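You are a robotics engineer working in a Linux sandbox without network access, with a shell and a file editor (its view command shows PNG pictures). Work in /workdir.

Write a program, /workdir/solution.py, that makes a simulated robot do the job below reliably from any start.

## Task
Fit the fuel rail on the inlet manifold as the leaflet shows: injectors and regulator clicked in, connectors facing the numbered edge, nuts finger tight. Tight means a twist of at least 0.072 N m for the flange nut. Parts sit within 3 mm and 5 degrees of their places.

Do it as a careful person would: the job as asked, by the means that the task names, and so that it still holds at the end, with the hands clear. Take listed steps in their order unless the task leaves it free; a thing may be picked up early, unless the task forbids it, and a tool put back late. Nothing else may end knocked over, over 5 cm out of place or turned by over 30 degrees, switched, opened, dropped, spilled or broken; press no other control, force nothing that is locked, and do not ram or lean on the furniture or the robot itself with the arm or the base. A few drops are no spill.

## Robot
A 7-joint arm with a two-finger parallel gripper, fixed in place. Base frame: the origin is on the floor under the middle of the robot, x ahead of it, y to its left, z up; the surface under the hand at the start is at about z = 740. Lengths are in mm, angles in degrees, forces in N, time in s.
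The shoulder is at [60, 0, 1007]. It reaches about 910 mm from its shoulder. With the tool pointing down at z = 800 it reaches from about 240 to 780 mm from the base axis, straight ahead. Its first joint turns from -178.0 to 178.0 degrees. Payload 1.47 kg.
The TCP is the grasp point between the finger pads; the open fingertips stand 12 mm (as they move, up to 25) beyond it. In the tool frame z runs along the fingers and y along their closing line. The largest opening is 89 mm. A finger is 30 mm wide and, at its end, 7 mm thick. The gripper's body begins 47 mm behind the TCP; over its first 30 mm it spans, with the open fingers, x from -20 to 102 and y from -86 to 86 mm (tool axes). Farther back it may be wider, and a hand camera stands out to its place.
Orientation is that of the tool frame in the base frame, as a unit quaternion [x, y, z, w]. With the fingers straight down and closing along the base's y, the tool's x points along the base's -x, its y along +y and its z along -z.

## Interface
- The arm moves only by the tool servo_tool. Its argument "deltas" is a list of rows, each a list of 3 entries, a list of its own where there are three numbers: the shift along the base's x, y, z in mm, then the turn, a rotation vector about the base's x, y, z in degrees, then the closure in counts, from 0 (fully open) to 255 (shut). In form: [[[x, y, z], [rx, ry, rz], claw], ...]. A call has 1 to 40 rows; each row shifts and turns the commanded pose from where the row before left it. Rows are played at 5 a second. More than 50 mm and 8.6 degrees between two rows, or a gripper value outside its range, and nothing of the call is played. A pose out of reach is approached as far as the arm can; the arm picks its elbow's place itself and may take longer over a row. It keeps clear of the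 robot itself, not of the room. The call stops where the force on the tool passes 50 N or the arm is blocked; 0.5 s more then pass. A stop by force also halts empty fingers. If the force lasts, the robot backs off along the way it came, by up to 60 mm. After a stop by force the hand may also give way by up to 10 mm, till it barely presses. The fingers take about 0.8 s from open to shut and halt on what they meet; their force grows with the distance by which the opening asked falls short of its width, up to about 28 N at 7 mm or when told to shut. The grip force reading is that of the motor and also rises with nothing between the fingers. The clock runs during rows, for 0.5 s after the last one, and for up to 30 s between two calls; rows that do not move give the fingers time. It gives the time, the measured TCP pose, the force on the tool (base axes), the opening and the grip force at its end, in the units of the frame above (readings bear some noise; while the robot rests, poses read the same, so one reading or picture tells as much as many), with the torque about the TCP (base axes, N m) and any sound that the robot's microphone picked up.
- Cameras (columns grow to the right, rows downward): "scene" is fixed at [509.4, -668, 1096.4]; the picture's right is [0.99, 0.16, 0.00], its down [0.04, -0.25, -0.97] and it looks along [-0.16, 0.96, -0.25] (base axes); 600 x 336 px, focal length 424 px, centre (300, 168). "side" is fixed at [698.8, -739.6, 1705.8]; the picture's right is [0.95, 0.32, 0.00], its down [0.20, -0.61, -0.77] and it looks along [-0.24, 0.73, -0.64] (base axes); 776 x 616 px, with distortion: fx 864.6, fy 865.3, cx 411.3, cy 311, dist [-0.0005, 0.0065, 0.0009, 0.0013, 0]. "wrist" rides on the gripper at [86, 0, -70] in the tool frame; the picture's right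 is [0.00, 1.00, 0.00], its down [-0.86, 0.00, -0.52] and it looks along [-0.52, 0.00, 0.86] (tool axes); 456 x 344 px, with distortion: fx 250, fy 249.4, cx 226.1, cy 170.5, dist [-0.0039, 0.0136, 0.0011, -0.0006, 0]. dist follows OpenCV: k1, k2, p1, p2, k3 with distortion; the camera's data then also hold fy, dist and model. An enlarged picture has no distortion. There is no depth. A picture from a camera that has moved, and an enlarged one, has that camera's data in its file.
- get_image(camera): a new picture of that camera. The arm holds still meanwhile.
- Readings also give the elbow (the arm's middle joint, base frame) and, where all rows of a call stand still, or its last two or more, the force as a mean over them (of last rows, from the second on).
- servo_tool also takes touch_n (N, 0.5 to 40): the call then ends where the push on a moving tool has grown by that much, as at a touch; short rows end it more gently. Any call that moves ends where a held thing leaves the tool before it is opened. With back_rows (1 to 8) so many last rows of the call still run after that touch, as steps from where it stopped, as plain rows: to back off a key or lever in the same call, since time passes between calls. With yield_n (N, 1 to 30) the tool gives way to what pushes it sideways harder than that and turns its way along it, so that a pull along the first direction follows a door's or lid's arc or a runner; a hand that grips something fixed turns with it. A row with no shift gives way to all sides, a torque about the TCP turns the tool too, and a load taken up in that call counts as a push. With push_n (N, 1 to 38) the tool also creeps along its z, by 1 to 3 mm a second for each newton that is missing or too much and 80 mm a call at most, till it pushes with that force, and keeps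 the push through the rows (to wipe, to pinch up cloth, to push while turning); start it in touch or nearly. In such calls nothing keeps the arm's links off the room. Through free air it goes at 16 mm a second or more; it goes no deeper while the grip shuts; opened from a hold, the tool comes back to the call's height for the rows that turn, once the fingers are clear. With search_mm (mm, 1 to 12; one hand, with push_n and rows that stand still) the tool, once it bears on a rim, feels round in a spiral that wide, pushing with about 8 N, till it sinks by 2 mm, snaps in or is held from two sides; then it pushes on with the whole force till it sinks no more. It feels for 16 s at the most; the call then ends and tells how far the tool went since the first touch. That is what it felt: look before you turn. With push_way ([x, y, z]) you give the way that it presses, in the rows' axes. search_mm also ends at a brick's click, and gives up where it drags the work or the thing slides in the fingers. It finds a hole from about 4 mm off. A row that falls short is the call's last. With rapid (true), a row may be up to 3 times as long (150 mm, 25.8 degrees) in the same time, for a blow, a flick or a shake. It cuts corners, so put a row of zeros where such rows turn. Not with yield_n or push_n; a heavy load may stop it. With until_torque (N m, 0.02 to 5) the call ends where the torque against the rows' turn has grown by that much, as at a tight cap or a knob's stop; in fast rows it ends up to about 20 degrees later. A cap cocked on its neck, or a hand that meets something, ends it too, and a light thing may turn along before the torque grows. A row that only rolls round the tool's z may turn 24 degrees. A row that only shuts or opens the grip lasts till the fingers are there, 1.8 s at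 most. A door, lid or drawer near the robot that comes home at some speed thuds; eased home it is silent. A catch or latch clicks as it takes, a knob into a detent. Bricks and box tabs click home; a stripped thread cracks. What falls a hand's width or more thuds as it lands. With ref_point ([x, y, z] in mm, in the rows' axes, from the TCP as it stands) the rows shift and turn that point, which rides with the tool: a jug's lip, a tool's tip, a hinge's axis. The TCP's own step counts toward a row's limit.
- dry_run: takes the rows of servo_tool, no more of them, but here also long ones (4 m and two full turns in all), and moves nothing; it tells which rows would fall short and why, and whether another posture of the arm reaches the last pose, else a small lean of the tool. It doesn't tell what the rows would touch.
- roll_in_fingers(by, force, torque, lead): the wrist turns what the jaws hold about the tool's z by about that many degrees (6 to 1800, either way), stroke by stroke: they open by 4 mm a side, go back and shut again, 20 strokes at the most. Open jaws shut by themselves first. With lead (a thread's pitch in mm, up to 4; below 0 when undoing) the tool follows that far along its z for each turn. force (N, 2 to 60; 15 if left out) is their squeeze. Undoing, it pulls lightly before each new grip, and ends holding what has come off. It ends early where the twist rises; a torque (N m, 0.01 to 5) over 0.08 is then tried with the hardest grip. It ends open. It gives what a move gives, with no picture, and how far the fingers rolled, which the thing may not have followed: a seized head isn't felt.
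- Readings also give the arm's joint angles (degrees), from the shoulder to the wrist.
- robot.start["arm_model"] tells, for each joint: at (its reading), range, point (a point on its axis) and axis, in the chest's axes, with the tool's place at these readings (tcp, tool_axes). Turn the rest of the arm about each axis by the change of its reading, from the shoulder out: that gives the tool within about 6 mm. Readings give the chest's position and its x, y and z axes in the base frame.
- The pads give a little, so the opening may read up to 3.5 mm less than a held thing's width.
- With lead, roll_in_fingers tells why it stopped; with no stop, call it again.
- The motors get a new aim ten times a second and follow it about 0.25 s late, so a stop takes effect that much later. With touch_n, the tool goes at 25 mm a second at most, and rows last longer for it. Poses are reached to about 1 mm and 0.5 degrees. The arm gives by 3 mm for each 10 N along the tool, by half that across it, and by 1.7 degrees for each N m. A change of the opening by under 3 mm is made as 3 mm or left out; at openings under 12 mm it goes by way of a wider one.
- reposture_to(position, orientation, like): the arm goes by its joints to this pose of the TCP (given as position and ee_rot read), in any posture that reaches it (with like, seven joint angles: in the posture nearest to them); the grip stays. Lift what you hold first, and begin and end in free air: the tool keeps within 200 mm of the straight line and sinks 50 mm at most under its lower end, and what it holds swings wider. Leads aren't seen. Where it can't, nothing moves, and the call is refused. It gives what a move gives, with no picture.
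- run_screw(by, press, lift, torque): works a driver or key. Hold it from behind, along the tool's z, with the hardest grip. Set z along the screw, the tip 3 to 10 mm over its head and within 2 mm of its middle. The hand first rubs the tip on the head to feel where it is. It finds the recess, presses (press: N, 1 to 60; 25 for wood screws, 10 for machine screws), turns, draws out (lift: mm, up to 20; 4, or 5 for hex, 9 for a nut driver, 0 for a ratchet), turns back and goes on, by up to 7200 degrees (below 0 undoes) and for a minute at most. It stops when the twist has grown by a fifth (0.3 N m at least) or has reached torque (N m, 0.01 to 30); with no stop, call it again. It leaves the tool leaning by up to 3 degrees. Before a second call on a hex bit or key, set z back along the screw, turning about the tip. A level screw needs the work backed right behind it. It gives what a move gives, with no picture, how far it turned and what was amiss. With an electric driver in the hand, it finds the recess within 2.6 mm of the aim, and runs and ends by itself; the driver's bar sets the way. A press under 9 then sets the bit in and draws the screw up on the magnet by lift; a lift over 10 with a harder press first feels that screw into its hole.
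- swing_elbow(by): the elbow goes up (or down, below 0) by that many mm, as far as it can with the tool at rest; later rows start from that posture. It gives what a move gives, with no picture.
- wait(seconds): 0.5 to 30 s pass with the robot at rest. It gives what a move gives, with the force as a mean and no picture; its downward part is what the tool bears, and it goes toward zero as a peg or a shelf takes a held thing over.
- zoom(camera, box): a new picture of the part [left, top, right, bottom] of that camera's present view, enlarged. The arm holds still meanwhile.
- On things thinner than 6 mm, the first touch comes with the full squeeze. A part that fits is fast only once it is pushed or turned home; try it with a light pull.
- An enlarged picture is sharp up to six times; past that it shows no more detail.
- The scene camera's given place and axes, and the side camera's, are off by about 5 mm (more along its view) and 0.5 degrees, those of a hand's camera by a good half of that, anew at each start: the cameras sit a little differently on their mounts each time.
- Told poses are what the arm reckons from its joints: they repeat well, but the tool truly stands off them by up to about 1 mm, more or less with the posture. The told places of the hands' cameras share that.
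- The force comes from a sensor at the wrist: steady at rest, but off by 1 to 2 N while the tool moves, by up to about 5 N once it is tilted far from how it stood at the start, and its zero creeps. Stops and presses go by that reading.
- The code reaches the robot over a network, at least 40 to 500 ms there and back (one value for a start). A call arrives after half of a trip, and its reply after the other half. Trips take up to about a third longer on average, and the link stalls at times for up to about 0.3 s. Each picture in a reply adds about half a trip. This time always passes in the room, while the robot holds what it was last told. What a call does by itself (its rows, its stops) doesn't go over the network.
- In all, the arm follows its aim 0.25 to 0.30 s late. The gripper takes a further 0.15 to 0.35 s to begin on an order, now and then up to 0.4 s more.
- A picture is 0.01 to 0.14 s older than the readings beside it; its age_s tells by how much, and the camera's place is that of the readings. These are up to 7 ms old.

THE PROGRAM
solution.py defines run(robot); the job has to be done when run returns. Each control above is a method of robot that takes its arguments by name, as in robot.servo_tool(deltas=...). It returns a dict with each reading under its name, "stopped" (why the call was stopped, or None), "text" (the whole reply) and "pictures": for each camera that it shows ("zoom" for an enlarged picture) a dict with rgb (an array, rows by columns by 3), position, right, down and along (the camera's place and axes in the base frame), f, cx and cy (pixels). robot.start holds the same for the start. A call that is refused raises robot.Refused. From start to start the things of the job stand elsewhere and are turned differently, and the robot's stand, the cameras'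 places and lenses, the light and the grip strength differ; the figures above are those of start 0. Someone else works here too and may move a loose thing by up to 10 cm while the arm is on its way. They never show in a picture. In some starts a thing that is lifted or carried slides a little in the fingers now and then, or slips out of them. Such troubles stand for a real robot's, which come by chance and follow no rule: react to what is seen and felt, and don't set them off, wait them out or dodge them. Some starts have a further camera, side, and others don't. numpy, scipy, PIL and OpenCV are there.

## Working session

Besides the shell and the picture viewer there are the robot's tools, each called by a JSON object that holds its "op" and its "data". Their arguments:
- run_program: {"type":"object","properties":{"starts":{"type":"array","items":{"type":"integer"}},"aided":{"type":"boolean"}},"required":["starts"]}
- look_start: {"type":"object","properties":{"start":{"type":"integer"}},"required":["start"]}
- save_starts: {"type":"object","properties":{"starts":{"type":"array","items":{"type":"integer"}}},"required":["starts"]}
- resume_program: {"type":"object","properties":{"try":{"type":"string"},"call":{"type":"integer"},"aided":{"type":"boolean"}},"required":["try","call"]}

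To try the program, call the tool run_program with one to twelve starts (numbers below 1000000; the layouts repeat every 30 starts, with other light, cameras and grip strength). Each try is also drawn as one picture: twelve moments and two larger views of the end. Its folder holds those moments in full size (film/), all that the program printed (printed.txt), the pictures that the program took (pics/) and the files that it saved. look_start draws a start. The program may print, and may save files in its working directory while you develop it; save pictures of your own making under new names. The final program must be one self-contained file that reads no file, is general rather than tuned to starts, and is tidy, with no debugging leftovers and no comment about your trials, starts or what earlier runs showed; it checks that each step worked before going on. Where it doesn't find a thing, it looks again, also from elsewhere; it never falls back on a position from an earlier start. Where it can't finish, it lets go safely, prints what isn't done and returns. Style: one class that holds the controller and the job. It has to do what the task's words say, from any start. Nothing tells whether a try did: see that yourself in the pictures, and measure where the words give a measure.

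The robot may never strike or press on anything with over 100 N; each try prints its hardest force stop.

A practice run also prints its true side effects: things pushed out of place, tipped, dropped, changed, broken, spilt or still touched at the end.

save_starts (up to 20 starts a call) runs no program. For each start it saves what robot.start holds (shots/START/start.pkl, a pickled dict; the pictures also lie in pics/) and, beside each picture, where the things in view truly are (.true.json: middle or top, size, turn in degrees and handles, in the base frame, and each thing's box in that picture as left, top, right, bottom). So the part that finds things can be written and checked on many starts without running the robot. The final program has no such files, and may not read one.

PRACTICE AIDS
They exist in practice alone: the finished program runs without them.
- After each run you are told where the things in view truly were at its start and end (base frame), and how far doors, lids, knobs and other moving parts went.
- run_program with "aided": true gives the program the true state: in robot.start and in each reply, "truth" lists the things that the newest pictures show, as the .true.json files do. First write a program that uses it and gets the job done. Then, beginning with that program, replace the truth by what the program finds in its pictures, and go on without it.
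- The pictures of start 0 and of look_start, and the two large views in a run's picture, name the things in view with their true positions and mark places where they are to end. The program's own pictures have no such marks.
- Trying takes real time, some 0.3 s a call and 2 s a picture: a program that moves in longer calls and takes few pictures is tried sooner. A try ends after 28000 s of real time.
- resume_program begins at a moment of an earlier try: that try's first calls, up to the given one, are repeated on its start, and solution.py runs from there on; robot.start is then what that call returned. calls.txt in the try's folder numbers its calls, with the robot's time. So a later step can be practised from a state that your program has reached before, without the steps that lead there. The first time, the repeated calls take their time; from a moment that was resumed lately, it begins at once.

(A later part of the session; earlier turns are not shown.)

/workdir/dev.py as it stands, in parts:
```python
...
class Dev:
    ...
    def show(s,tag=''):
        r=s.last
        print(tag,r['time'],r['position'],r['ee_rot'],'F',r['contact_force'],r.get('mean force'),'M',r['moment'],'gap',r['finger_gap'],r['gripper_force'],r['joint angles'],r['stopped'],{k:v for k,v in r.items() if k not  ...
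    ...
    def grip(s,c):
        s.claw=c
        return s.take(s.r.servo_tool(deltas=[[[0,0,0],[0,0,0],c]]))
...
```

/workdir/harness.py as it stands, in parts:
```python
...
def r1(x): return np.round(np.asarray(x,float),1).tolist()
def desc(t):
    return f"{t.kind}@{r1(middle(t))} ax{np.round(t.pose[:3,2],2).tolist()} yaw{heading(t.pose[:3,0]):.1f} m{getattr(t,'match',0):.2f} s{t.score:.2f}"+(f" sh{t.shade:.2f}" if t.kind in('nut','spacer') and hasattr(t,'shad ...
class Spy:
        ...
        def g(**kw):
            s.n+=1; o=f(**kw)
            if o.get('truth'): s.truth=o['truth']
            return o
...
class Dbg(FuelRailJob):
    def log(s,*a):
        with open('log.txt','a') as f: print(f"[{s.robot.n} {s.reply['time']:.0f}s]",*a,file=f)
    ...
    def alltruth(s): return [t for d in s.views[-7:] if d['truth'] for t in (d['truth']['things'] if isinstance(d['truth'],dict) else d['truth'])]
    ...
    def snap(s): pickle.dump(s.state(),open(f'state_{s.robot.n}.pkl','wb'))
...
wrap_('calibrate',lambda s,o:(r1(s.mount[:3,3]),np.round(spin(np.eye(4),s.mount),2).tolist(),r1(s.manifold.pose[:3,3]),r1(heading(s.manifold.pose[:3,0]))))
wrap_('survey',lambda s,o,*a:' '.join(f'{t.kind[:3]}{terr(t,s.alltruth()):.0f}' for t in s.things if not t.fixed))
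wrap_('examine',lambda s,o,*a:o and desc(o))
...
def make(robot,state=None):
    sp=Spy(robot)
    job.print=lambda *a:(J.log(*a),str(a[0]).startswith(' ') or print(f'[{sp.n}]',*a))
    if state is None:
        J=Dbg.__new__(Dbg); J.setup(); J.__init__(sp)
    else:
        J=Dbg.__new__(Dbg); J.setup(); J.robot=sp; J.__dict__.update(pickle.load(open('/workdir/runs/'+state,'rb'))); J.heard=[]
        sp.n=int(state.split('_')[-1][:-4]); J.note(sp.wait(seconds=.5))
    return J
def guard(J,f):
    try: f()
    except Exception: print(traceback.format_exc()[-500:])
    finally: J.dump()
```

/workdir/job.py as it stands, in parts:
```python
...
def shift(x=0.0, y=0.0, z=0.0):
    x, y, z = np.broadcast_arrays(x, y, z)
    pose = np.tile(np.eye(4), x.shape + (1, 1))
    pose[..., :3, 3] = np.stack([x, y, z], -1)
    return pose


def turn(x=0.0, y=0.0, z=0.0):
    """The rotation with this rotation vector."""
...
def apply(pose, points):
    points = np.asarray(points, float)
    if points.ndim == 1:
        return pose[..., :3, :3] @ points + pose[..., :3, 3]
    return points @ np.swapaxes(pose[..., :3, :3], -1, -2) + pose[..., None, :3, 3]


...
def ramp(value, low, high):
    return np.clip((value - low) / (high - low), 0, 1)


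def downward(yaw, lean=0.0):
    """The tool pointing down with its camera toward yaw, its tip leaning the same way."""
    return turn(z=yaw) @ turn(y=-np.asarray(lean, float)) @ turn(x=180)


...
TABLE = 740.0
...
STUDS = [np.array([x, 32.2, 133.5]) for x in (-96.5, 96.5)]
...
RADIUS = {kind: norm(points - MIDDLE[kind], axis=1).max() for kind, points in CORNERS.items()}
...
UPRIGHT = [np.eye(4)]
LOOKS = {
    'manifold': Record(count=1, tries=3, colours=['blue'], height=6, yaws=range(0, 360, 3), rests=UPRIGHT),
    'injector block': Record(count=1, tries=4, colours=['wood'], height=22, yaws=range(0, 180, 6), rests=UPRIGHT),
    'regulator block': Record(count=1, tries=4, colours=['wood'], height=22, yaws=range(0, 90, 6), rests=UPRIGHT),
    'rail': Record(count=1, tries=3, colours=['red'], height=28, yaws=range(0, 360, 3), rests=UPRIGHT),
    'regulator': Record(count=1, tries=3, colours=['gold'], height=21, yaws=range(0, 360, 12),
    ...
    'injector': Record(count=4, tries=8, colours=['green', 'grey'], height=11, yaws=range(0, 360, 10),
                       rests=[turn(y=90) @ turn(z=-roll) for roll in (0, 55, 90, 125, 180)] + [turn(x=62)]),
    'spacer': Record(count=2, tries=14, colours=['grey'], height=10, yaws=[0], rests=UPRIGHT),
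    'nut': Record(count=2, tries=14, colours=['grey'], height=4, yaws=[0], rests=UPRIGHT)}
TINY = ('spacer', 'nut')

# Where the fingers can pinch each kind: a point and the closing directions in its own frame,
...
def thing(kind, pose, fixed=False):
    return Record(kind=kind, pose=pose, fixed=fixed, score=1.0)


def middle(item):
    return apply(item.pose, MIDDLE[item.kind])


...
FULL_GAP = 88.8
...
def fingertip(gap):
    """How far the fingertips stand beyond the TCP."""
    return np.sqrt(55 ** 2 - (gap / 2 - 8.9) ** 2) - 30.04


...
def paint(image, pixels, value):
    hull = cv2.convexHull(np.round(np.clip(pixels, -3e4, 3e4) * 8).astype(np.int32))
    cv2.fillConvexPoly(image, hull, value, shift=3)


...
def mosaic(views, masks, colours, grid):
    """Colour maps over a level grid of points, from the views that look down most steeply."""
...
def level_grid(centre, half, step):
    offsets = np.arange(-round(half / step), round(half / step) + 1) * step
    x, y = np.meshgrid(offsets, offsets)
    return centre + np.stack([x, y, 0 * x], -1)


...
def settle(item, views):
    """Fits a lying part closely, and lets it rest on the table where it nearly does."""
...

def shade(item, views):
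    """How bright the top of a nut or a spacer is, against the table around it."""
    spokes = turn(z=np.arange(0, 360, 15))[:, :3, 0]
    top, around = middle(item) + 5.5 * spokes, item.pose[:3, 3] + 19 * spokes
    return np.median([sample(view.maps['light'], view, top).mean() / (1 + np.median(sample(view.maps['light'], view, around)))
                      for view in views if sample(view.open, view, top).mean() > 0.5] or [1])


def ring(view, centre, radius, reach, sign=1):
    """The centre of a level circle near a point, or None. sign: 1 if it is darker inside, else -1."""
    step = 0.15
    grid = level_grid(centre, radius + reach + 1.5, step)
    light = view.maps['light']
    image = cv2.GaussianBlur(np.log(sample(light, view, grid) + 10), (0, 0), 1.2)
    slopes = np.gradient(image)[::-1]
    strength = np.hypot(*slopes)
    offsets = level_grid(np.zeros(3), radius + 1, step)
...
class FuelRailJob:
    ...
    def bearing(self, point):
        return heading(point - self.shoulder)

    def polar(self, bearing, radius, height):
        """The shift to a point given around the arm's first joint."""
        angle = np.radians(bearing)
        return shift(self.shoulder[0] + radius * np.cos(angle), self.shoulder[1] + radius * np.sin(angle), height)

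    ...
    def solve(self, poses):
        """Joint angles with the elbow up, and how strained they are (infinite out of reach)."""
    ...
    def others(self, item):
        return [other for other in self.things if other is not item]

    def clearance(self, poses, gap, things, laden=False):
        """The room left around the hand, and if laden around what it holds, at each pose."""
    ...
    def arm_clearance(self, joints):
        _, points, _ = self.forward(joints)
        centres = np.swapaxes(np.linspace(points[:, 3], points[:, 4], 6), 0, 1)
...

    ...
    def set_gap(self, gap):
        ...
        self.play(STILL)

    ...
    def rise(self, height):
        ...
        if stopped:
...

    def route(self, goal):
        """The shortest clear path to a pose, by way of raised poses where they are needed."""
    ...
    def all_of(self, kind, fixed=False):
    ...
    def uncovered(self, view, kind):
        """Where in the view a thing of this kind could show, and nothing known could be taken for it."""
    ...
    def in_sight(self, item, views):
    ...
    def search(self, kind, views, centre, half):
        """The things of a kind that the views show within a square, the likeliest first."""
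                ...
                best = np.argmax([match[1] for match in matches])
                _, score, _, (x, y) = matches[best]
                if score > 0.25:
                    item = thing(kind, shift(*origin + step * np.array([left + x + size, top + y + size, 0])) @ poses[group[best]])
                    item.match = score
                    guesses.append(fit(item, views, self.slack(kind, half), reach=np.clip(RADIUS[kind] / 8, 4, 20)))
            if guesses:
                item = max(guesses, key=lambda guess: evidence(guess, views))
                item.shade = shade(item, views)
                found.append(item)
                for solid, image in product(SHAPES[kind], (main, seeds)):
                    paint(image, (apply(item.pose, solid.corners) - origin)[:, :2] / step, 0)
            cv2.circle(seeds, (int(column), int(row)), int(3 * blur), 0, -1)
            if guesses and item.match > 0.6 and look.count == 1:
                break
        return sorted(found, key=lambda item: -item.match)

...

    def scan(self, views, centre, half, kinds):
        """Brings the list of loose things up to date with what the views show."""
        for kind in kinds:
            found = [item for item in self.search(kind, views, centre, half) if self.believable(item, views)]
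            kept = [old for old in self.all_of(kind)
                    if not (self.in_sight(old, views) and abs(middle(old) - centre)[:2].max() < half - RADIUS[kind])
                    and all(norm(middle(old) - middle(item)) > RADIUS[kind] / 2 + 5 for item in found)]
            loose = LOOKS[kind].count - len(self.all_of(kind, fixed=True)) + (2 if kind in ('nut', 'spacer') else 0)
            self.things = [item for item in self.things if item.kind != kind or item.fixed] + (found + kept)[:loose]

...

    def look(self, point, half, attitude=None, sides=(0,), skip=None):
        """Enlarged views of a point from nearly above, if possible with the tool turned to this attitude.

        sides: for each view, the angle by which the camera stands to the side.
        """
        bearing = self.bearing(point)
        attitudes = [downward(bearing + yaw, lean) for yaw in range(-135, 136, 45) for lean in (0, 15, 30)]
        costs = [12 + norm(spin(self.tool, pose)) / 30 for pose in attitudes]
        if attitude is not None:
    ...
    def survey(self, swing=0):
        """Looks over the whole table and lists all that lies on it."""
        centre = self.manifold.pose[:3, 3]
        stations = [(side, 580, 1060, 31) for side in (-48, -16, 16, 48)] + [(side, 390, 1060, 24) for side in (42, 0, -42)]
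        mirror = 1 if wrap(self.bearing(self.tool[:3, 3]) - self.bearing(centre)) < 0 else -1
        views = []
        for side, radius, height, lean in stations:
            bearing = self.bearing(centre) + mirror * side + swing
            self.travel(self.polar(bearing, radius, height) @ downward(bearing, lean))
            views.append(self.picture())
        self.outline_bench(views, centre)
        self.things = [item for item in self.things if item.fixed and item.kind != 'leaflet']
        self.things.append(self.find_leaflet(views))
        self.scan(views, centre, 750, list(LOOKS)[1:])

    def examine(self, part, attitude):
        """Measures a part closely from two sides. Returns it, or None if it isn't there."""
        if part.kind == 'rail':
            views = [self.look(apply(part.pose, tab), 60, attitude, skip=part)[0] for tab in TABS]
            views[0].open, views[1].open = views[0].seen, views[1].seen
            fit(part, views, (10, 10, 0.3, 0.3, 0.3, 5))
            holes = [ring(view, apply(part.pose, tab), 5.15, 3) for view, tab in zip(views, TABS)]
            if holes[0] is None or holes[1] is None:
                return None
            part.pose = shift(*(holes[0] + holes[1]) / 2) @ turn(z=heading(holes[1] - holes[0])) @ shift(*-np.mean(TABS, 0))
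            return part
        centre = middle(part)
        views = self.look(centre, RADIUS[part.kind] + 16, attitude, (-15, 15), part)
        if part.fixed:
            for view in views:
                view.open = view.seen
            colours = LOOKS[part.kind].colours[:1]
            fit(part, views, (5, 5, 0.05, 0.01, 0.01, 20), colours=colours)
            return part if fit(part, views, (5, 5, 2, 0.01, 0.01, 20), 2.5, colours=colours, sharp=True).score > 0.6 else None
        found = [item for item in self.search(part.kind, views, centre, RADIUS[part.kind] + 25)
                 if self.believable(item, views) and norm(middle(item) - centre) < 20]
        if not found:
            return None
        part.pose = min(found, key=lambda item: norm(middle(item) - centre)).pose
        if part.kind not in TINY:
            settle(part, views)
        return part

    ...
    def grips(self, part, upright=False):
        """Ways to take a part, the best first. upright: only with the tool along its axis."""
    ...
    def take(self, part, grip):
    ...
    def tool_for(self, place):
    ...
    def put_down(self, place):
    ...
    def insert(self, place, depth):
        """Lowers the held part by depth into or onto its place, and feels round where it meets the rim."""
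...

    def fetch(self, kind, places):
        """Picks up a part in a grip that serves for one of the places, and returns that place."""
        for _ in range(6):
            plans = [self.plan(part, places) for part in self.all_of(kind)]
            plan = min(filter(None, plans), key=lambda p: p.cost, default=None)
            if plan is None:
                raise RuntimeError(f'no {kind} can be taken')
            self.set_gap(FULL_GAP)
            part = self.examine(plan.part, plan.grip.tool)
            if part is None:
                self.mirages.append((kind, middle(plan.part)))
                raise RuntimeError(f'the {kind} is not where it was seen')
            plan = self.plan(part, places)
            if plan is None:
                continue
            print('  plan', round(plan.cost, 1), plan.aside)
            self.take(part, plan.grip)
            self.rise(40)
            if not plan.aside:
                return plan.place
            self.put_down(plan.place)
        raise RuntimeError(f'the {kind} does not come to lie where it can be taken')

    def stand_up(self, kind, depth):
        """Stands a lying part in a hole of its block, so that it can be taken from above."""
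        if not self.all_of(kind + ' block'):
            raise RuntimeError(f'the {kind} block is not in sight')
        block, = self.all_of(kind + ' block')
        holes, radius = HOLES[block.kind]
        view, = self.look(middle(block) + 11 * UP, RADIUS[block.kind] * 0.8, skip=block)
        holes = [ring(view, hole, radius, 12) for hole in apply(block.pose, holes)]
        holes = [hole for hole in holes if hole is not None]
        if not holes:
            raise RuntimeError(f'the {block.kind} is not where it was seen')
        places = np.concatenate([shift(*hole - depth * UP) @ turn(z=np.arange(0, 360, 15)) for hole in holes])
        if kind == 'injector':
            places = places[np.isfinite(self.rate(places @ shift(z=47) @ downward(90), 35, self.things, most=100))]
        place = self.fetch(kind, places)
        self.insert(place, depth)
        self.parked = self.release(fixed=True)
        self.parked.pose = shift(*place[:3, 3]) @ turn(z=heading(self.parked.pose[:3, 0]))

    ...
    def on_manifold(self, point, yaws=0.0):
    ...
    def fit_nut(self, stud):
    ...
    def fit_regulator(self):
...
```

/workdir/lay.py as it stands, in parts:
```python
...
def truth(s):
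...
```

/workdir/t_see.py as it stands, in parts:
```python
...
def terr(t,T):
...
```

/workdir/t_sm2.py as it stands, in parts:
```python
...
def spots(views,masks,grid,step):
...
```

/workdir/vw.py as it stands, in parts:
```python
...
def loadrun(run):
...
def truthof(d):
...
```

View /workdir/v/a.png

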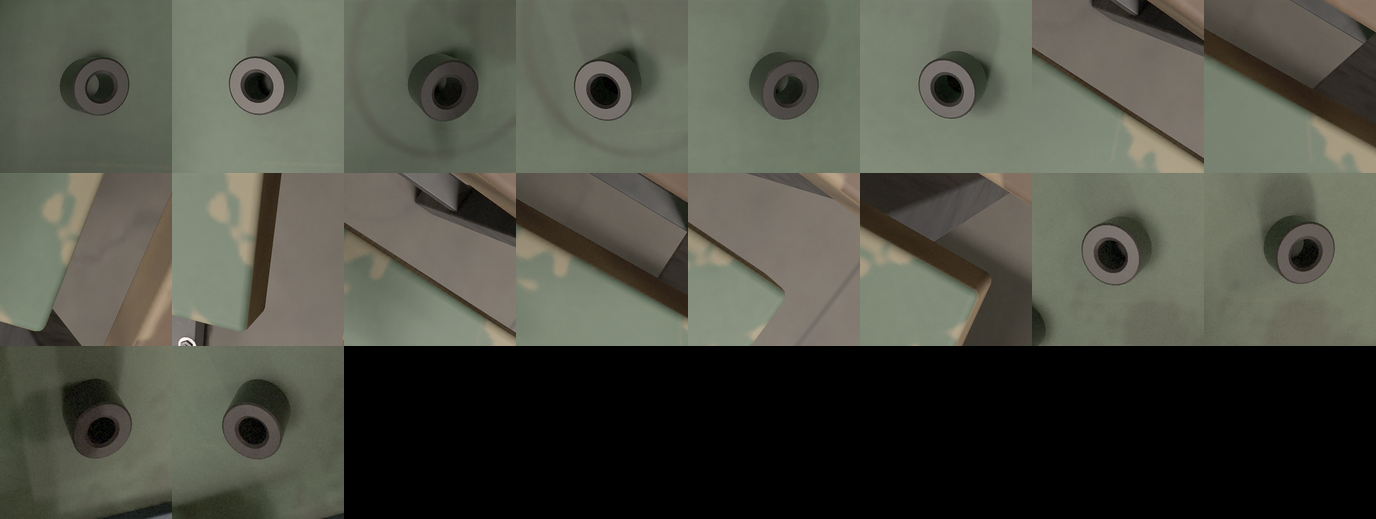

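```bash
cd /workdir && cp job.py job_v2.py && python3 - <<'E'
import re
s=open('job.py').read()
def rep(a,b,n=1):
    global s
    assert s.count(a)>=1,a
    assert n!=1 or s.count(a)==1,(s.count(a),a)
    s=s.replace(a,b)
def cut(a,b,new):
    global s
    i=s.index(a);j=s.index(b,i);s=s[:i]+new+s[j:]
cut("def shade(item, views):","def ring(",'''def spots(maps, step):
    """Maps of how much each point looks like a nut or a spacer on the table, and how bright it is."""
    def around(image, radius):
        offsets = np.int32(np.round(radius / step * turn(z=np.arange(16) * 22.5)[:, :2, 0]))
        return np.array([np.roll(image, offset, (0, 1)) for offset in offsets])

    light, tint = (cv2.GaussianBlur(image, (0, 0), 1 / step) for image in (np.log(maps['light'] + 5), maps['grey tint']))
    brighter = around(light, 6) - around(light, 14)
    contrast = np.minimum(abs(brighter), 0.4) + 3 * np.clip(around(tint, 6) - around(tint, 14), 0, 0.25)
    grey, bare = around(maps['grey'], 6).mean(0), around(maps['table'], 15).mean(0)
    return np.sort(contrast, axis=0)[4] * ramp(grey, 0.2, 0.7) * ramp(bare, 0.15, 0.55), brighter.mean(0)


''')
rep("""[turn(x=62)]),
    'spacer': Record(count=2, tries=14, colours=['grey'], height=10, yaws=[0], rests=UPRIGHT),
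    'nut': Record(count=2, tries=14, colours=['grey'], height=4, yaws=[0], rests=UPRIGHT)}
TINY = ('spacer', 'nut')
""","""[turn(x=62)])}

# Nuts and spacers are told apart by the height and the radius of their bore's mouth.
TINY = {'spacer': (20, 5.5), 'nut': (10, 4.4)}
""")
rep("return Record(kind=kind, pose=pose, fixed=fixed, score=1.0)","return Record(kind=kind, pose=pose, fixed=fixed, score=1.0, doubt=0.0)")
rep("                item.shade = shade(item, views)\n","")
cut("    def scan(self","    def look(self",'''    def scan(self, views, centre):
        """Lists the loose things that the views show."""
        for kind in list(LOOKS)[1:]:
            found = [item for item in self.search(kind, views, centre, 750) if self.believable(item, views)]
            self.things += found[:LOOKS[kind].count - len(self.all_of(kind, fixed=True))]
        step = 1.5
        grid = level_grid(np.array([centre[0], centre[1], TABLE + 12]), 750, step)
        masks = [self.uncovered(view, 'nut') for view in views]
        scores, brightness = spots(mosaic(views, masks, ['grey', 'grey tint', 'light', 'table'], grid), step)
        on_bench = np.zeros_like(scores)
        paint(on_bench, (self.bench - grid[0, 0, :2]) / step, 1)
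        scores *= on_bench
        for point in self.mirages:
            scores[norm((grid - point)[..., :2], axis=2) < 8] = 0
        for spare in range(-sum(2 - len(self.all_of(kind, fixed=True)) for kind in TINY), 3):
            peak = np.unravel_index(scores.argmax(), scores.shape)
            if scores[peak] > (0.15 if spare < 0 else 0.3):
                item = thing('nut' if brightness[peak] > 0.25 else 'spacer', shift(*grid[peak][:2], TABLE))
                item.doubt = 1 + 60 * ramp(scores[peak], 0.6, 0.2)
                self.things.append(item)
            scores[norm(grid - grid[peak], axis=2) < 15] = 0

    def believable(self, item, views):
        return item.match > 0.35 and item.score > 0.3 and self.in_sight(item, views)

''')
rep("        self.scan(views, centre, 750, list(LOOKS)[1:])","        self.scan(views, centre)")
rep("""        centre = middle(part)
        views = self.look(centre, RADIUS[part.kind] + 16, attitude, (-15, 15), part)
        if part.fixed:""","""        centre = middle(part)
        views = self.look(centre, max(RADIUS[part.kind] + 16, 32), attitude, (-15, 15), part)
        if part.kind in TINY:
            for kind, (height, radius) in TINY.items():
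                mouths = [ring(view, np.array([*centre[:2], TABLE + height]), radius, 13) for view in views]
                if all(mouth is not None for mouth in mouths) and norm(mouths[0] - mouths[1]) < 2.5:
                    part.kind, part.pose, part.doubt = kind, shift(*np.mean(mouths, 0)[:2], TABLE), 0.0
                    return part
            self.mirages.append(centre)
            return None
        if part.fixed:""")
rep("""        if part.kind not in TINY:
            settle(part, views)
""","""        settle(part, views)
""")
cut("    def fetch(self","    def stand_up(",'''    def fetch(self, kind, places):
        """Picks up a part in a grip that serves for one of the places, and returns that place."""
        for _ in range(10):
            unsure = [item for item in self.things if item.kind in TINY and kind in TINY and item.doubt]
            plans = [self.plan(part, places) for part in self.all_of(kind)]
            plan = min(filter(None, plans), key=lambda p: p.cost + p.part.doubt, default=None)
            if plan is None and not unsure:
                raise RuntimeError(f'no {kind} can be taken')
            part = plan.part if plan else min(unsure, key=lambda item: item.doubt)
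            self.set_gap(FULL_GAP)
            if self.examine(part, plan and plan.grip.tool) is None:
                self.things = self.others(part)
                if part.doubt < 20:
                    raise RuntimeError(f'the {part.kind} is not where it was seen')
                continue
            plan = self.plan(part, places) if part.kind == kind else None
            if plan is None:
                continue
            print('  plan', round(plan.cost, 1), plan.aside)
            self.take(part, plan.grip)
            self.rise(40)
            if not plan.aside:
                return plan.place
            self.put_down(plan.place)
        raise RuntimeError(f'the {kind} does not come to lie where it can be taken')

''')
open('job.py','w').write(s)
h=open('harness.py').read()
h=h.replace("""+(f" sh{t.shade:.2f}" if t.kind in('nut','spacer') and hasattr(t,'shade') else '')""","")
h=h.replace("""f'{t.kind[:3]}{terr(t,s.alltruth()):.0f}' for""","""f'{t.kind[:3]}{terr(t,s.alltruth()):.0f}'+(f'({t.doubt:.0f})' if t.doubt>1 else '') for""")
h=h.replace("""        sp.n=int(state""","""        for t in J.things: t.__dict__.setdefault('doubt',0.)
        J.mirages=[m for m in J.mirages if not isinstance(m,tuple)]
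        sp.n=int(state""")
open('harness.py','w').write(h)
E
cat > solution.py <<'E'
import sys; sys.path.insert(0,'/workdir')
from harness import *
def run(robot):
    J=make(robot,'015_start3/state_517.pkl')
    def f():
        J.survey()
        J.snap()
        for stud in STUDS: J.fit_nut(stud)
        J.fit_regulator()
    guard(J,f)
E
python3 -c "import harness"
```

```text
(no output)
```

{"op": "resume_program", "data": {"try": "015_start3", "call": 517, "aided": true}}

```text
start 3: the program ran to its end; ended at 1493 s after 47 calls; force stops 0; side effects: none; picture: runs/016_start3/film.png
truly, at the start (base frame, mm): fuel rail middle [398.0, 122.0, 762.0], turned 100.0 degrees; rail spacer middle [531.0, -239.0, 750.0], turned -145.0 degrees; rail spacer middle [765.0, -118.0, 750.0], turned -178.0 degrees; fuel injector middle [604.0, 446.0, 750.0], turned 104.0 degrees; fuel injector middle [358.0, 483.0, 750.0], turned 67.0 degrees; fuel injector middle [398.0, 588.0, 750.0], turned 169.0 degrees; fuel injector middle [629.0, 493.0, 750.0], turned 118.0 degrees; pressure regulator middle [371.0, -151.0, 761.0], turned -47.0 degrees; flange nut middle [307.0, 41.0, 745.0], turned 21.0 degrees; flange nut middle [377.0, -215.0, 745.0], turned 62.0 degrees
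truly, at the end (base frame, mm): fuel rail middle [536.0, 164.0, 850.0], turned -90.0 degrees; rail spacer middle [553.0, 54.0, 843.0], turned -149.0 degrees; fuel injector middle [513.0, 102.0, 806.0], turned -90.0 degrees; fuel injector middle [513.0, 294.0, 806.0], turned -90.0 degrees; fuel injector middle [513.0, 6.0, 806.0], turned -90.0 degrees; fuel injector middle [513.0, 198.0, 806.0], turned -91.0 degrees; pressure regulator middle [371.0, -151.0, 761.0], turned -47.0 degrees; flange nut middle [307.0, 41.0, 745.0], turned 21.0 degrees; flange nut middle [553.0, 246.0, 864.0], turned -54.0 degrees; regulator block middle [600.0, -180.0, 751.0], turned -90.0 degrees
[555] nut at [-0.47539037 -0.16137455 -1.84535654] [-0.4, 0.6, -0.3]
[556] {'stopped': None, 'time': 1379.4, 'position': [552.9, 246.5, 895.3], 'ee_rot': [0.736, -0.677, -0.006, 0.004], 'contact_force': [0.0, 0.6, 0.1], 'mean force': [0.07, 0.61, 0.14], 'moment': [-0.11, 0.02, -0.01], 'finger_gap': 21.3, 'gripper_force': 0.1, 'joint angles': [29.8, 19.9, -3.8, 103.2, 2.0, 57.7, 110.3], 'fingers rolled': 1107.0, 'strokes': 9}
[557] {'stopped': None, 'time': 1444.7, 'position': [553.4, 246.7, 891.6], 'ee_rot': [-0.381, 0.924, 0.007, -0.01], 'contact_force': [0.2, 0.6, 0.5], 'mean force': [0.28, 0.58, 0.41], 'moment': [-0.11, 0.04, -0.01], 'finger_gap': 21.3, 'gripper_force': 0.0, 'joint angles': [35.8, 20.7, -10.8, 102.9, 5.6, 57.8, 157.8], 'fingers rolled': 950.0, 'strokes': 6}
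[558] {'stopped': 'the twist at the wrist rose to the torque asked for', 'time': 1478.1, 'position': [552.8, 246.5, 890.9], 'ee_rot': [0.951, 0.311, -0.006, -0.002], 'contact_force': [0.4, 0.6, 0.6], 'mean force': [0.18, 0.54, 0.49], 'moment': [-0.1, 0.08, -0.02], 'finger_gap': 21.3, 'gripper_force': 0.0, 'joint angles': [15.1, 20.6, 12.8, 103.6, -4.9, 57.1, -6.3], 'fingers rolled': 232.0, 'strokes': 4}
", line 68, in guard
    try: f()
         ~^^
  File "solution.py", line 8, in f
    for stud in STUDS: J.fit_nut(stud)
                       ~~~~~~~~~^^^^^^
  File "/workdir/harness.py", line 43, in f
    o=getattr(FuelRailJob,name)(s,*a,**k)
  File "/workdir/job.py", line 1234, in fit_nut
    seat = self.fetch('nut', self.on_manifold(stud, np.arange(0, 360, 30)))
  File "/workdir/job.py", line 1120, in fetch
    raise RuntimeError(f'no {kind} can be taken')
RuntimeError: no nut can be taken

real 271 calls 564 pics 14 cpu 11
```

```bash
cd /workdir && cat runs/016_start3/log.txt | cut -c1-220; python3 - <<'E'
from vw import *
J,V=loadrun('016_start3')
for n,c in J.calls:
    if 556<=n<=558: print(n,c['text'][:900],'\n')
for t in truthof(V[-1]): print(t)
E
python3 vw.py 016_start3 "range(7,14)" 4 .7 r
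```

```text
[535 1243s] survey inj1 reg1 reg2 nut2 nut2(4)
[535 1243s] >> fit_nut [-96.5, 32.2, 133.5]
[541 1259s] examine nut@[377.4, -214.1, 745.0] ax[0.0, 0.0, 1.0] yaw0.0 m0.00 s1.00
[541 1259s]   plan 15.7 False
[548 1272s] take nut gap 13.2 w 13.8 cost 14.3 z [0.0, 0.0, -1.0] err [0.5, 0.0, 0.1]
[551 1279s] find_ring [0.1, -0.9, 0.0]
[555 1287s] nut at [-0.47539037 -0.16137455 -1.84535654] [-0.4, 0.6, -0.3]
[556 1379s] {'stopped': None, 'time': 1379.4, 'position': [552.9, 246.5, 895.3], 'ee_rot': [0.736, -0.677, -0.006, 0.004], 'contact_force': [0.0, 0.6, 0.1], 'mean force': [0.07, 0.61, 0.14], 'moment': [-0.11, 0.02, -0.01
[557 1445s] {'stopped': None, 'time': 1444.7, 'position': [553.4, 246.7, 891.6], 'ee_rot': [-0.381, 0.924, 0.007, -0.01], 'contact_force': [0.2, 0.6, 0.5], 'mean force': [0.28, 0.58, 0.41], 'moment': [-0.11, 0.04, -0.01]
[558 1478s]    ! the twist at the wrist rose to the torque asked for None [] [552.8, 246.5, 890.9] F [0.4, 0.6, 0.6] gap 21.3
[558 1478s] {'stopped': 'the twist at the wrist rose to the torque asked for', 'time': 1478.1, 'position': [552.8, 246.5, 890.9], 'ee_rot': [0.951, 0.311, -0.006, -0.002], 'contact_force': [0.4, 0.6, 0.6], 'mean force': 
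[559 1480s] >> fit_nut [96.5, 32.2, 133.5]
[564 1492s] examine nut@[306.9, 41.5, 745.0] ax[0.0, 0.0, 1.0] yaw0.0 m0.00 s1.00
556 time: 1379.4
position: [552.9, 246.5, 895.3]
ee_rot: [0.736, -0.677, -0.006, 0.004]
contact_force: [0.0, 0.6, 0.1]
mean force: [0.07, 0.61, 0.14]
moment: [-0.11, 0.02, -0.01]
finger_gap: 21.3
gripper_force: 0.1
joint angles: [29.8, 19.9, -3.8, 103.2, 2.0, 57.7, 110.3]
elbow: [191.0, 71.0, 1264.8]
chest position: [-0.1, -0.1, 1007.0]
chest axes: [[1.0, 0.0, 0.0], [0.0, 1.0, 0.0], [0.0, 0.0, 1.0]]
fingers rolled: 1107.0
strokes: 9 

557 time: 1444.7
position: [553.4, 246.7, 891.6]
ee_rot: [-0.381, 0.924, 0.007, -0.01]
contact_force: [0.2, 0.6, 0.5]
mean force: [0.28, 0.58, 0.41]
moment: [-0.11, 0.04, -0.01]
finger_gap: 21.3
gripper_force: 0.0
joint angles: [35.8, 20.7, -10.8, 102.9, 5.6, 57.8, 157.8]
elbow: [189.0, 81.0, 1263.0]
chest position: [-0.1, -0.1, 1007.0]
chest axes: [[1.0, 0.0, 0.0], [0.0, 1.0, 0.0], [0.0, 0.0, 1.0]]
fingers rolled: 950.0
strokes: 6 

558 time: 1478.1
position: [552.8, 246.5, 890.9]
ee_rot: [0.951, 0.311, -0.006, -0.002]
contact_force: [0.4, 0.6, 0.6]
mean force: [0.18, 0.54, 0.49]
moment: [-0.1, 0.08, -0.02]
finger_gap: 21.3
gripper_force: 0.0
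joint angles: [15.1, 20.6, 12.8, 103.6, -4.9, 57.1, -6.3]
elbow: [202.8, 51.1, 1263.0]
chest position: [-0.1, -0.1, 1007.0]
chest axes: [[1.0, 0.0, 0.0], [0.0, 1.0, 0.0], [0.0, 0.0, 1.0]]
fingers rolled: 232.0
strokes: 4
stopped: the twist at the wrist rose to the torque asked for 

{'name': 'fuel rail', 'centre': [536.0, 164.0, 850.0], 'size': [398.0, 54.0, 44.0], 'yaw': -90.0, 'tilt': 0, 'foot_top_z': [828.0, 872.0]}
{'name': 'rail spacer', 'centre': [553.0, 54.0, 843.0], 'size': [19.0, 19.0, 20.0], 'yaw': -149.0, 'tilt': 0, 'foot_top_z': [833.0, 853.0]}
{'name': 'rail spacer', 'centre': [553.0, 246.0, 843.0], 'size': [19.0, 19.0, 20.0], 'yaw': 139.0, 'tilt': 0, 'foot_top_z': [833.0, 853.0]}
{'name': 'fuel injector', 'centre': [513.0, 102.0, 806.0], 'size': [21.0, 37.0, 67.0], 'yaw': -90.0, 'tilt': 0, 'foot_top_z': [772.0, 839.0]}
{'name': 'fuel injector', 'centre': [513.0, 294.0, 806.0], 'size': [21.0, 37.0, 67.0], 'yaw': -90.0, 'tilt': 0, 'foot_top_z': [772.0, 839.0]}
{'name': 'fuel injector', 'centre': [513.0, 6.0, 806.0], 'size': [21.0, 37.0, 67.0], 'yaw': -90.0, 'tilt': 0, 'foot_top_z': [772.0, 839.0]}
{'name': 'fuel injector', 'centre': [513.0, 198.0, 806.0], 'size': [21.0, 37.0, 67.0], 'yaw': -91.0, 'tilt': 0, 'foot_top_z': [772.0, 839.0]}
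{'name': 'pressure regulator', 'centre': [371.0, -151.0, 761.0], 'size': [42.0, 42.0, 61.0], 'yaw': -47.0, 'tilt': 90, 'foot_top_z': [740.0, 782.0]}
{'name': 'flange nut', 'centre': [307.0, 41.0, 745.0], 'size': [13.0, 15.0, 10.0], 'yaw': 21.0, 'tilt': 0, 'foot_top_z': [740.0, 750.0]}
{'name': 'flange nut', 'centre': [553.0, 246.0, 864.0], 'size': [13.0, 15.0, 10.0], 'yaw': -54.0, 'tilt': 0, 'foot_top_z': [859.0, 869.0]}
{'name': 'regulator block', 'centre': [600.0, -180.0, 751.0], 'size': [80.0, 80.0, 22.0], 'yaw': -90.0, 'tilt': 0, 'foot_top_z': [740.0, 762.0]}
14 [(7, 538), (8, 541), (9, 548), (10, 551), (11, 553), (12, 562), (13, 564)]
```

View /workdir/v/a.png

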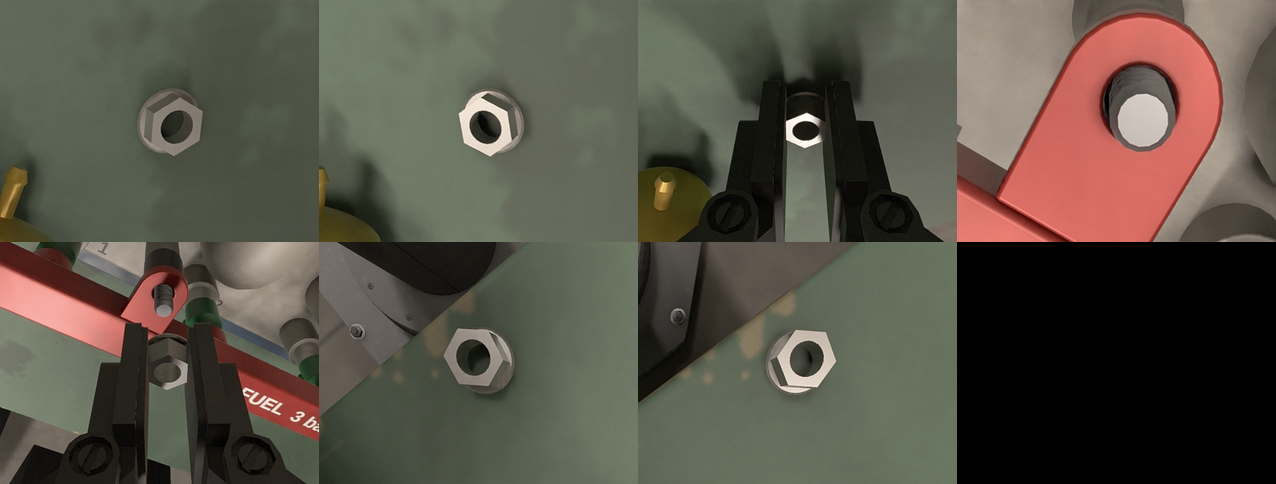

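```bash
cd /workdir && cat lay.py; python3 - <<'E'
from lay import *
import json
T=truth(9)
for t in T: print(t)
E
python3 - <<'E'
from vw import *
from harness import r1,desc
J,V=loadrun('016_start3')
p=J.all_of('nut')[0];print(desc(p),r1(J.shoulder),J.arm['range'].tolist(),J.arm['point'].round(1).tolist(),J.arm['at'])
tools=p.pose@shift(z=3.5+fingertip(13.8))@downward(np.arange(0,360,45))
q,st=J.solve(tools);print(q.round(),st,J.clearance(tools,27,J.others(p)),J.arm_clearance(q))
print(len(J.grips(p,True)))
E
```

```text
import json,pickle,numpy as np
def truth(s):
    T={}
    for c in ['scene','wrist','side']:
        for t in json.load(open(f'/workdir/shots/{s}/pics/000_{c}.true.json'))['things']: T[(t['name'],tuple(t['centre']))]=t
    return [t for k,t in sorted(T.items())]
def start(s): return pickle.load(open(f'/workdir/shots/{s}/start.pkl','rb'))
{'name': 'flange nut', 'centre': [627.0, 135.0, 745.0], 'size': [13.0, 15.0, 10.0], 'yaw': 90.0, 'tilt': 0, 'foot_top_z': [740.0, 750.0], 'box': [605, 486, 620, 501]}
{'name': 'flange nut', 'centre': [653.0, 80.0, 745.0], 'size': [13.0, 15.0, 10.0], 'yaw': -163.0, 'tilt': 0, 'foot_top_z': [740.0, 750.0], 'box': [641, 523, 656, 539]}
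{'name': 'fuel injector', 'centre': [85.0, 526.0, 750.0], 'size': [21.0, 37.0, 67.0], 'yaw': -161.0, 'tilt': 90, 'foot_top_z': [737.0, 762.0], 'box': [170, 286, 199, 320]}
{'name': 'fuel injector', 'centre': [153.0, 510.0, 750.0], 'size': [21.0, 37.0, 67.0], 'yaw': 73.0, 'tilt': 90, 'foot_top_z': [737.0, 762.0], 'box': [205, 298, 250, 320]}
{'name': 'fuel injector', 'centre': [212.0, 724.0, 750.0], 'size': [21.0, 37.0, 67.0], 'yaw': 93.0, 'tilt': 90, 'foot_top_z': [737.0, 762.0], 'box': [247, 204, 288, 225]}
{'name': 'fuel injector', 'centre': [442.0, 608.0, 750.0], 'size': [21.0, 37.0, 67.0], 'yaw': 48.0, 'tilt': 90, 'foot_top_z': [737.0, 762.0]}
{'name': 'fuel rail', 'centre': [366.0, 308.0, 762.0], 'size': [398.0, 54.0, 44.0], 'yaw': 127.0, 'tilt': 0, 'foot_top_z': [740.0, 784.0], 'box': [295, 302, 510, 484]}
{'name': 'injector block', 'centre': [143.0, 608.0, 751.0], 'size': [116.0, 124.0, 22.0], 'yaw': -47.0, 'tilt': 0, 'foot_top_z': [740.0, 762.0], 'box': [170, 225, 278, 304]}
{'name': 'pressure regulator', 'centre': [526.0, 86.0, 761.0], 'size': [42.0, 42.0, 61.0], 'yaw': 172.0, 'tilt': 90, 'foot_top_z': [740.0, 782.0], 'box': [519, 514, 572, 552]}
{'name': 'rail spacer', 'centre': [311.0, 225.0, 750.0], 'size': [19.0, 19.0, 20.0], 'yaw': -178.0, 'tilt': 0, 'foot_top_z': [740.0, 760.0], 'box': [343, 448, 359, 468]}
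{'name': 'rail spacer', 'centre': [632.0, 330.0, 750.0], 'size': [19.0, 19.0, 20.0], 'yaw': -152.0, 'tilt': 0, 'foot_top_z': [740.0, 760.0], 'box': [566, 359, 582, 378]}
nut@[306.9, 41.5, 745.0] ax[0.0, 0.0, 1.0] yaw0.0 m0.00 s1.00 [59.9, -0.1, 1007.0] [[-175.0, 175.0], [-116.0, 118.0], [-175.0, 175.0], [-3.0, 181.0], [-175.0, 175.0], [-95.0, 178.0], [-175.0, 175.0]] [[60.0, 0.0, 0.0], [60.0, 0.0, 0.0], [14.8, -117.4, 264.6], [54.2, -88.7, 284.1], [322.3, 120.4, 371.9], [322.3, 120.4, 371.9], [379.9, 170.1, 275.0]] [  68.95  -25.43  -30.2   110.25  -12.44   92.   -139.23]
[[  10.  -15.    0.  173.   -0.   22.   10.]
 [  10.  -15.   -0.  173.   -0.   22.  -35.]
 [  10.  -15.   -0.  173.   -0.   22.  -80.]
 [  10.  -15.   -0.  173.   -0.   22. -125.]
 [  10.  -15.   -0.  173.   -0.   22. -170.]
 [  10.  -15.   -0.  173.   -0.   22.  145.]
 [  10.  -15.    0.  173.   -0.   22.  100.]
 [  10.  -15.    0.  173.   -0.   22.   55.]] [inf inf inf inf inf inf inf inf] [11.15632555 11.15632555 11.15632555 11.15632555 11.15632555 11.15632555
 11.15632555 11.15632555] [30. 30. 30. 30. 30. 30. 30. 30.]
0
```

```bash
cd /workdir && python3 - <<'E'
from vw import *
from harness import r1,desc
J,V=loadrun('015_start3')
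d=V[93];print(d['n']);J.things=pickle.loads(d['things']);J.held=pickle.loads(d['held']);J.tool=shift(z=40)@d['tool'];J.gap=d['gap']
for t in J.things: print(desc(t))
print(r1(J.tool[:3,3]),J.solve(J.tool[None]))
for z in (0,25,50,90,140,200,270):
    P=(shift(z=z)@J.tool)[None];q,s=J.solve(P);print(z,q.round(),s,J.clearance(P,J.gap,J.things,True),J.arm_clearance(q))
b=J.bearing(J.tool[:3,3])
for z in (920,1000,1090):
    P=(J.polar(b,420,z)@downward(b))[None];q,s=J.solve(P);print(z,q.round(),s,J.clearance(P,J.gap,J.things,True),J.arm_clearance(q))
for r in (200,226,250,280):
  for lean in (0,-10,-20):
    for z in (765,810):
        P=(J.polar(0,r,z)@downward(0,lean))[None];q,s=J.solve(P);print(r,lean,z,q.round()[0],end=' | ')
    print()
J.travel=lambda g:(print(r1(g[:3,3]),J.solve(g[None]),J.clearance(g[None],J.gap,J.things,True)),J.route(g))
J.picture=lambda *a:None
seat=J.on_manifold([-96.5,32.2,94],np.arange(0,360,30))
for s in seat[::3]:
  try: J.look(apply(J.manifold.pose,STUDS[0]),12,J.tool_for(s));print('ok')
  except RuntimeError as e: print(e)
E
```

```text
403
manifold@[568.1, 151.0, 806.8] ax[0.0, 0.0, 1.0] yaw-89.9 m0.56 s0.77
leaflet@[782.4, 151.7, 871.8] ax[0.0, 0.0, 1.0] yaw-90.2 m0.00 s0.68
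injector block@[495.8, 449.8, 751.0] ax[-0.0, 0.0, 1.0] yaw5.9 m0.87 s0.80
regulator block@[600.8, -180.2, 751.0] ax[-0.0, -0.0, 1.0] yaw0.0 m0.88 s0.74
rail@[413.5, 123.7, 762.0] ax[0.0, -0.0, 1.0] yaw100.5 m0.76 s0.81
regulator@[369.0, -149.1, 761.0] ax[0.68, -0.74, -0.02] yaw109.1 m0.73 s0.62
spacer@[746.0, -453.8, 750.0] ax[0.0, 0.0, 1.0] yaw-1.3 m0.64 s0.41
spacer@[531.7, -238.3, 750.0] ax[-0.0, -0.0, 1.0] yaw-0.4 m0.58 s0.56
nut@[377.6, -216.5, 745.0] ax[0.0, -0.0, 1.0] yaw-3.0 m0.61 s0.56
nut@[317.6, -454.7, 745.0] ax[-0.0, -0.0, 1.0] yaw0.2 m0.54 s0.39
nut@[307.7, 40.4, 745.0] ax[0.0, -0.0, 1.0] yaw-1.7 m0.53 s0.53
nut@[301.0, -456.7, 745.0] ax[0.0, -0.0, 1.0] yaw0.1 m0.53 s0.53
injector@[521.2, 294.6, 806.6] ax[-0.0, -0.0, 1.0] yaw-89.6 m0.00 s0.82
injector@[521.3, 198.8, 806.1] ax[-0.0, -0.0, 1.0] yaw-90.9 m0.00 s0.83
injector@[521.6, 102.7, 806.4] ax[-0.0, 0.0, 1.0] yaw-90.4 m0.00 s0.82
injector@[521.6, 7.0, 806.2] ax[-0.01, -0.0, 1.0] yaw-89.9 m0.00 s0.83
[766.3, -117.6, 809.5] (array([[-9.46428323e+00,  6.61045787e+01,  1.63806958e-03,
         4.01607528e+01,  8.07330357e-02,  7.36520816e+01,
        -6.11747765e+01]]), array([0.67971974]))
0 [[ -9.  66.   0.  40.   0.  74. -61.]] [0.67971974] [6.09042565] [30.]
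25 [[ -9.  66.   0.  37.   0.  77. -61.]] [0.67967457] [-4.14789831] [30.]
50 [[ -9.  67.   0.  31.   0.  82. -61.]] [1.93222528] [-10.59698254] [30.]
90 [[ -9.  64.   0.  29.  -0.  86. -61.]] [inf] [-21.64129439] [30.]
140 [[-10.  62.   0.  25.  -0.  92. -61.]] [inf] [7.7198032] [30.]
200 [[-10.  57.   0.  25.  -0.  96. -61.]] [inf] [30.] [30.]
270 [[-10.  52.   0.  25.  -0. 100. -61.]] [inf] [30.] [30.]
920 [[ -9.  -6.   0. 132.   0.  54.   0.]] [0.00018328] [30.] [30.]
1000 [[ -9. -11.   0. 123.   0.  68.   0.]] [0.00018144] [30.] [30.]
1090 [[ -9. -11.   0. 109.   0.  83.   0.]] [0.00017877] [30.] [30.]
200 0 765 [  0. -28.   0. 183.  -0.  25.   0.] | 200 0 810 [  0. -44.   0. 181.  -0.  43.   0.] | 
200 -10 765 [  0. -19.   0. 174.  -0.  34.   0.] | 200 -10 810 [  0. -31.   0. 172.  -0.  49.   0.] | 
200 -20 765 [  0. -10.  -0. 166.   0.  44.   0.] | 200 -20 810 [  0. -20.   0. 164.   0.  56.   0.] | 
226 0 765 [  0. -20.   0. 178.  -0.  22.   0.] | 226 0 810 [  0. -34.   0. 176.  -0.  38.   0.] | 
226 -10 765 [  0. -13.  -0. 169.  -0.  34.   0.] | 226 -10 810 [  0. -24.   0. 168.  -0.  46.   0.] | 
226 -20 765 [  0.  -5.   0. 161.   0.  44.   0.] | 226 -20 810 [  0. -14.   0. 159.   0.  55.   0.] | 
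250 0 765 [  0. -14.   0. 173.  -0.  21.   0.] | 250 0 810 [  0. -27.   0. 172.  -0.  35.   0.] | 
250 -10 765 [  0.  -8.  -0. 165.  -0.  33.   0.] | 250 -10 810 [  0. -18.  -0. 163.   0.  45.   0.] | 
250 -20 765 [  0.  -1.   0. 156.   0.  45.   0.] | 250 -20 810 [  0.  -9.   0. 155.   0.  55.   0.] | 
280 0 765 [  0.  -8.   0. 167.  -0.  21.   0.] | 280 0 810 [  0. -20.   0. 166.  -0.  33.   0.] | 
280 -10 765 [  0.  -3.  -0. 159.   0.  34.   0.] | 280 -10 810 [  0. -12.  -0. 158.   0.  45.   0.] | 
280 -20 765 [  0.   4.   0. 150.   0.  46.   0.] | 280 -20 810 [  0.  -4.   0. 149.   0.  55.   0.] | 
[508.8, 291.6, 936.5] (array([[3.30282975e+01, 1.39320984e+01, 8.20260861e-05, 1.04595918e+02,
        4.71565962e-03, 6.14834711e+01, 7.79195190e+01]]), array([0.86577243])) [30.]
no clear way for the hand
[509.0, 203.2, 936.5] (array([[ 2.43616768e+01,  6.08925041e+00,  3.39289511e-05,
         1.14833870e+02,  3.09579622e-03,  5.90882654e+01,
        -2.07461827e+01]]), array([0.23051314])) [30.]
no clear way for the hand
[597.5, 203.3, 936.5] (array([[ 2.07307295e+01,  2.14883660e+01,  5.99162354e-05,
         9.39520407e+01,  6.06782144e-03,  6.45709280e+01,
        -1.14378659e+02]]), array([1.27087399])) [30.]
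no clear way for the hand
[597.3, 291.8, 936.5] (array([[2.85133641e+01, 2.91630340e+01, 1.19457122e-04, 8.24352464e+01,
        7.56482824e-03, 6.84131506e+01, 1.63403664e+02]]), array([5.63315783])) [30.]
no clear way for the hand
```

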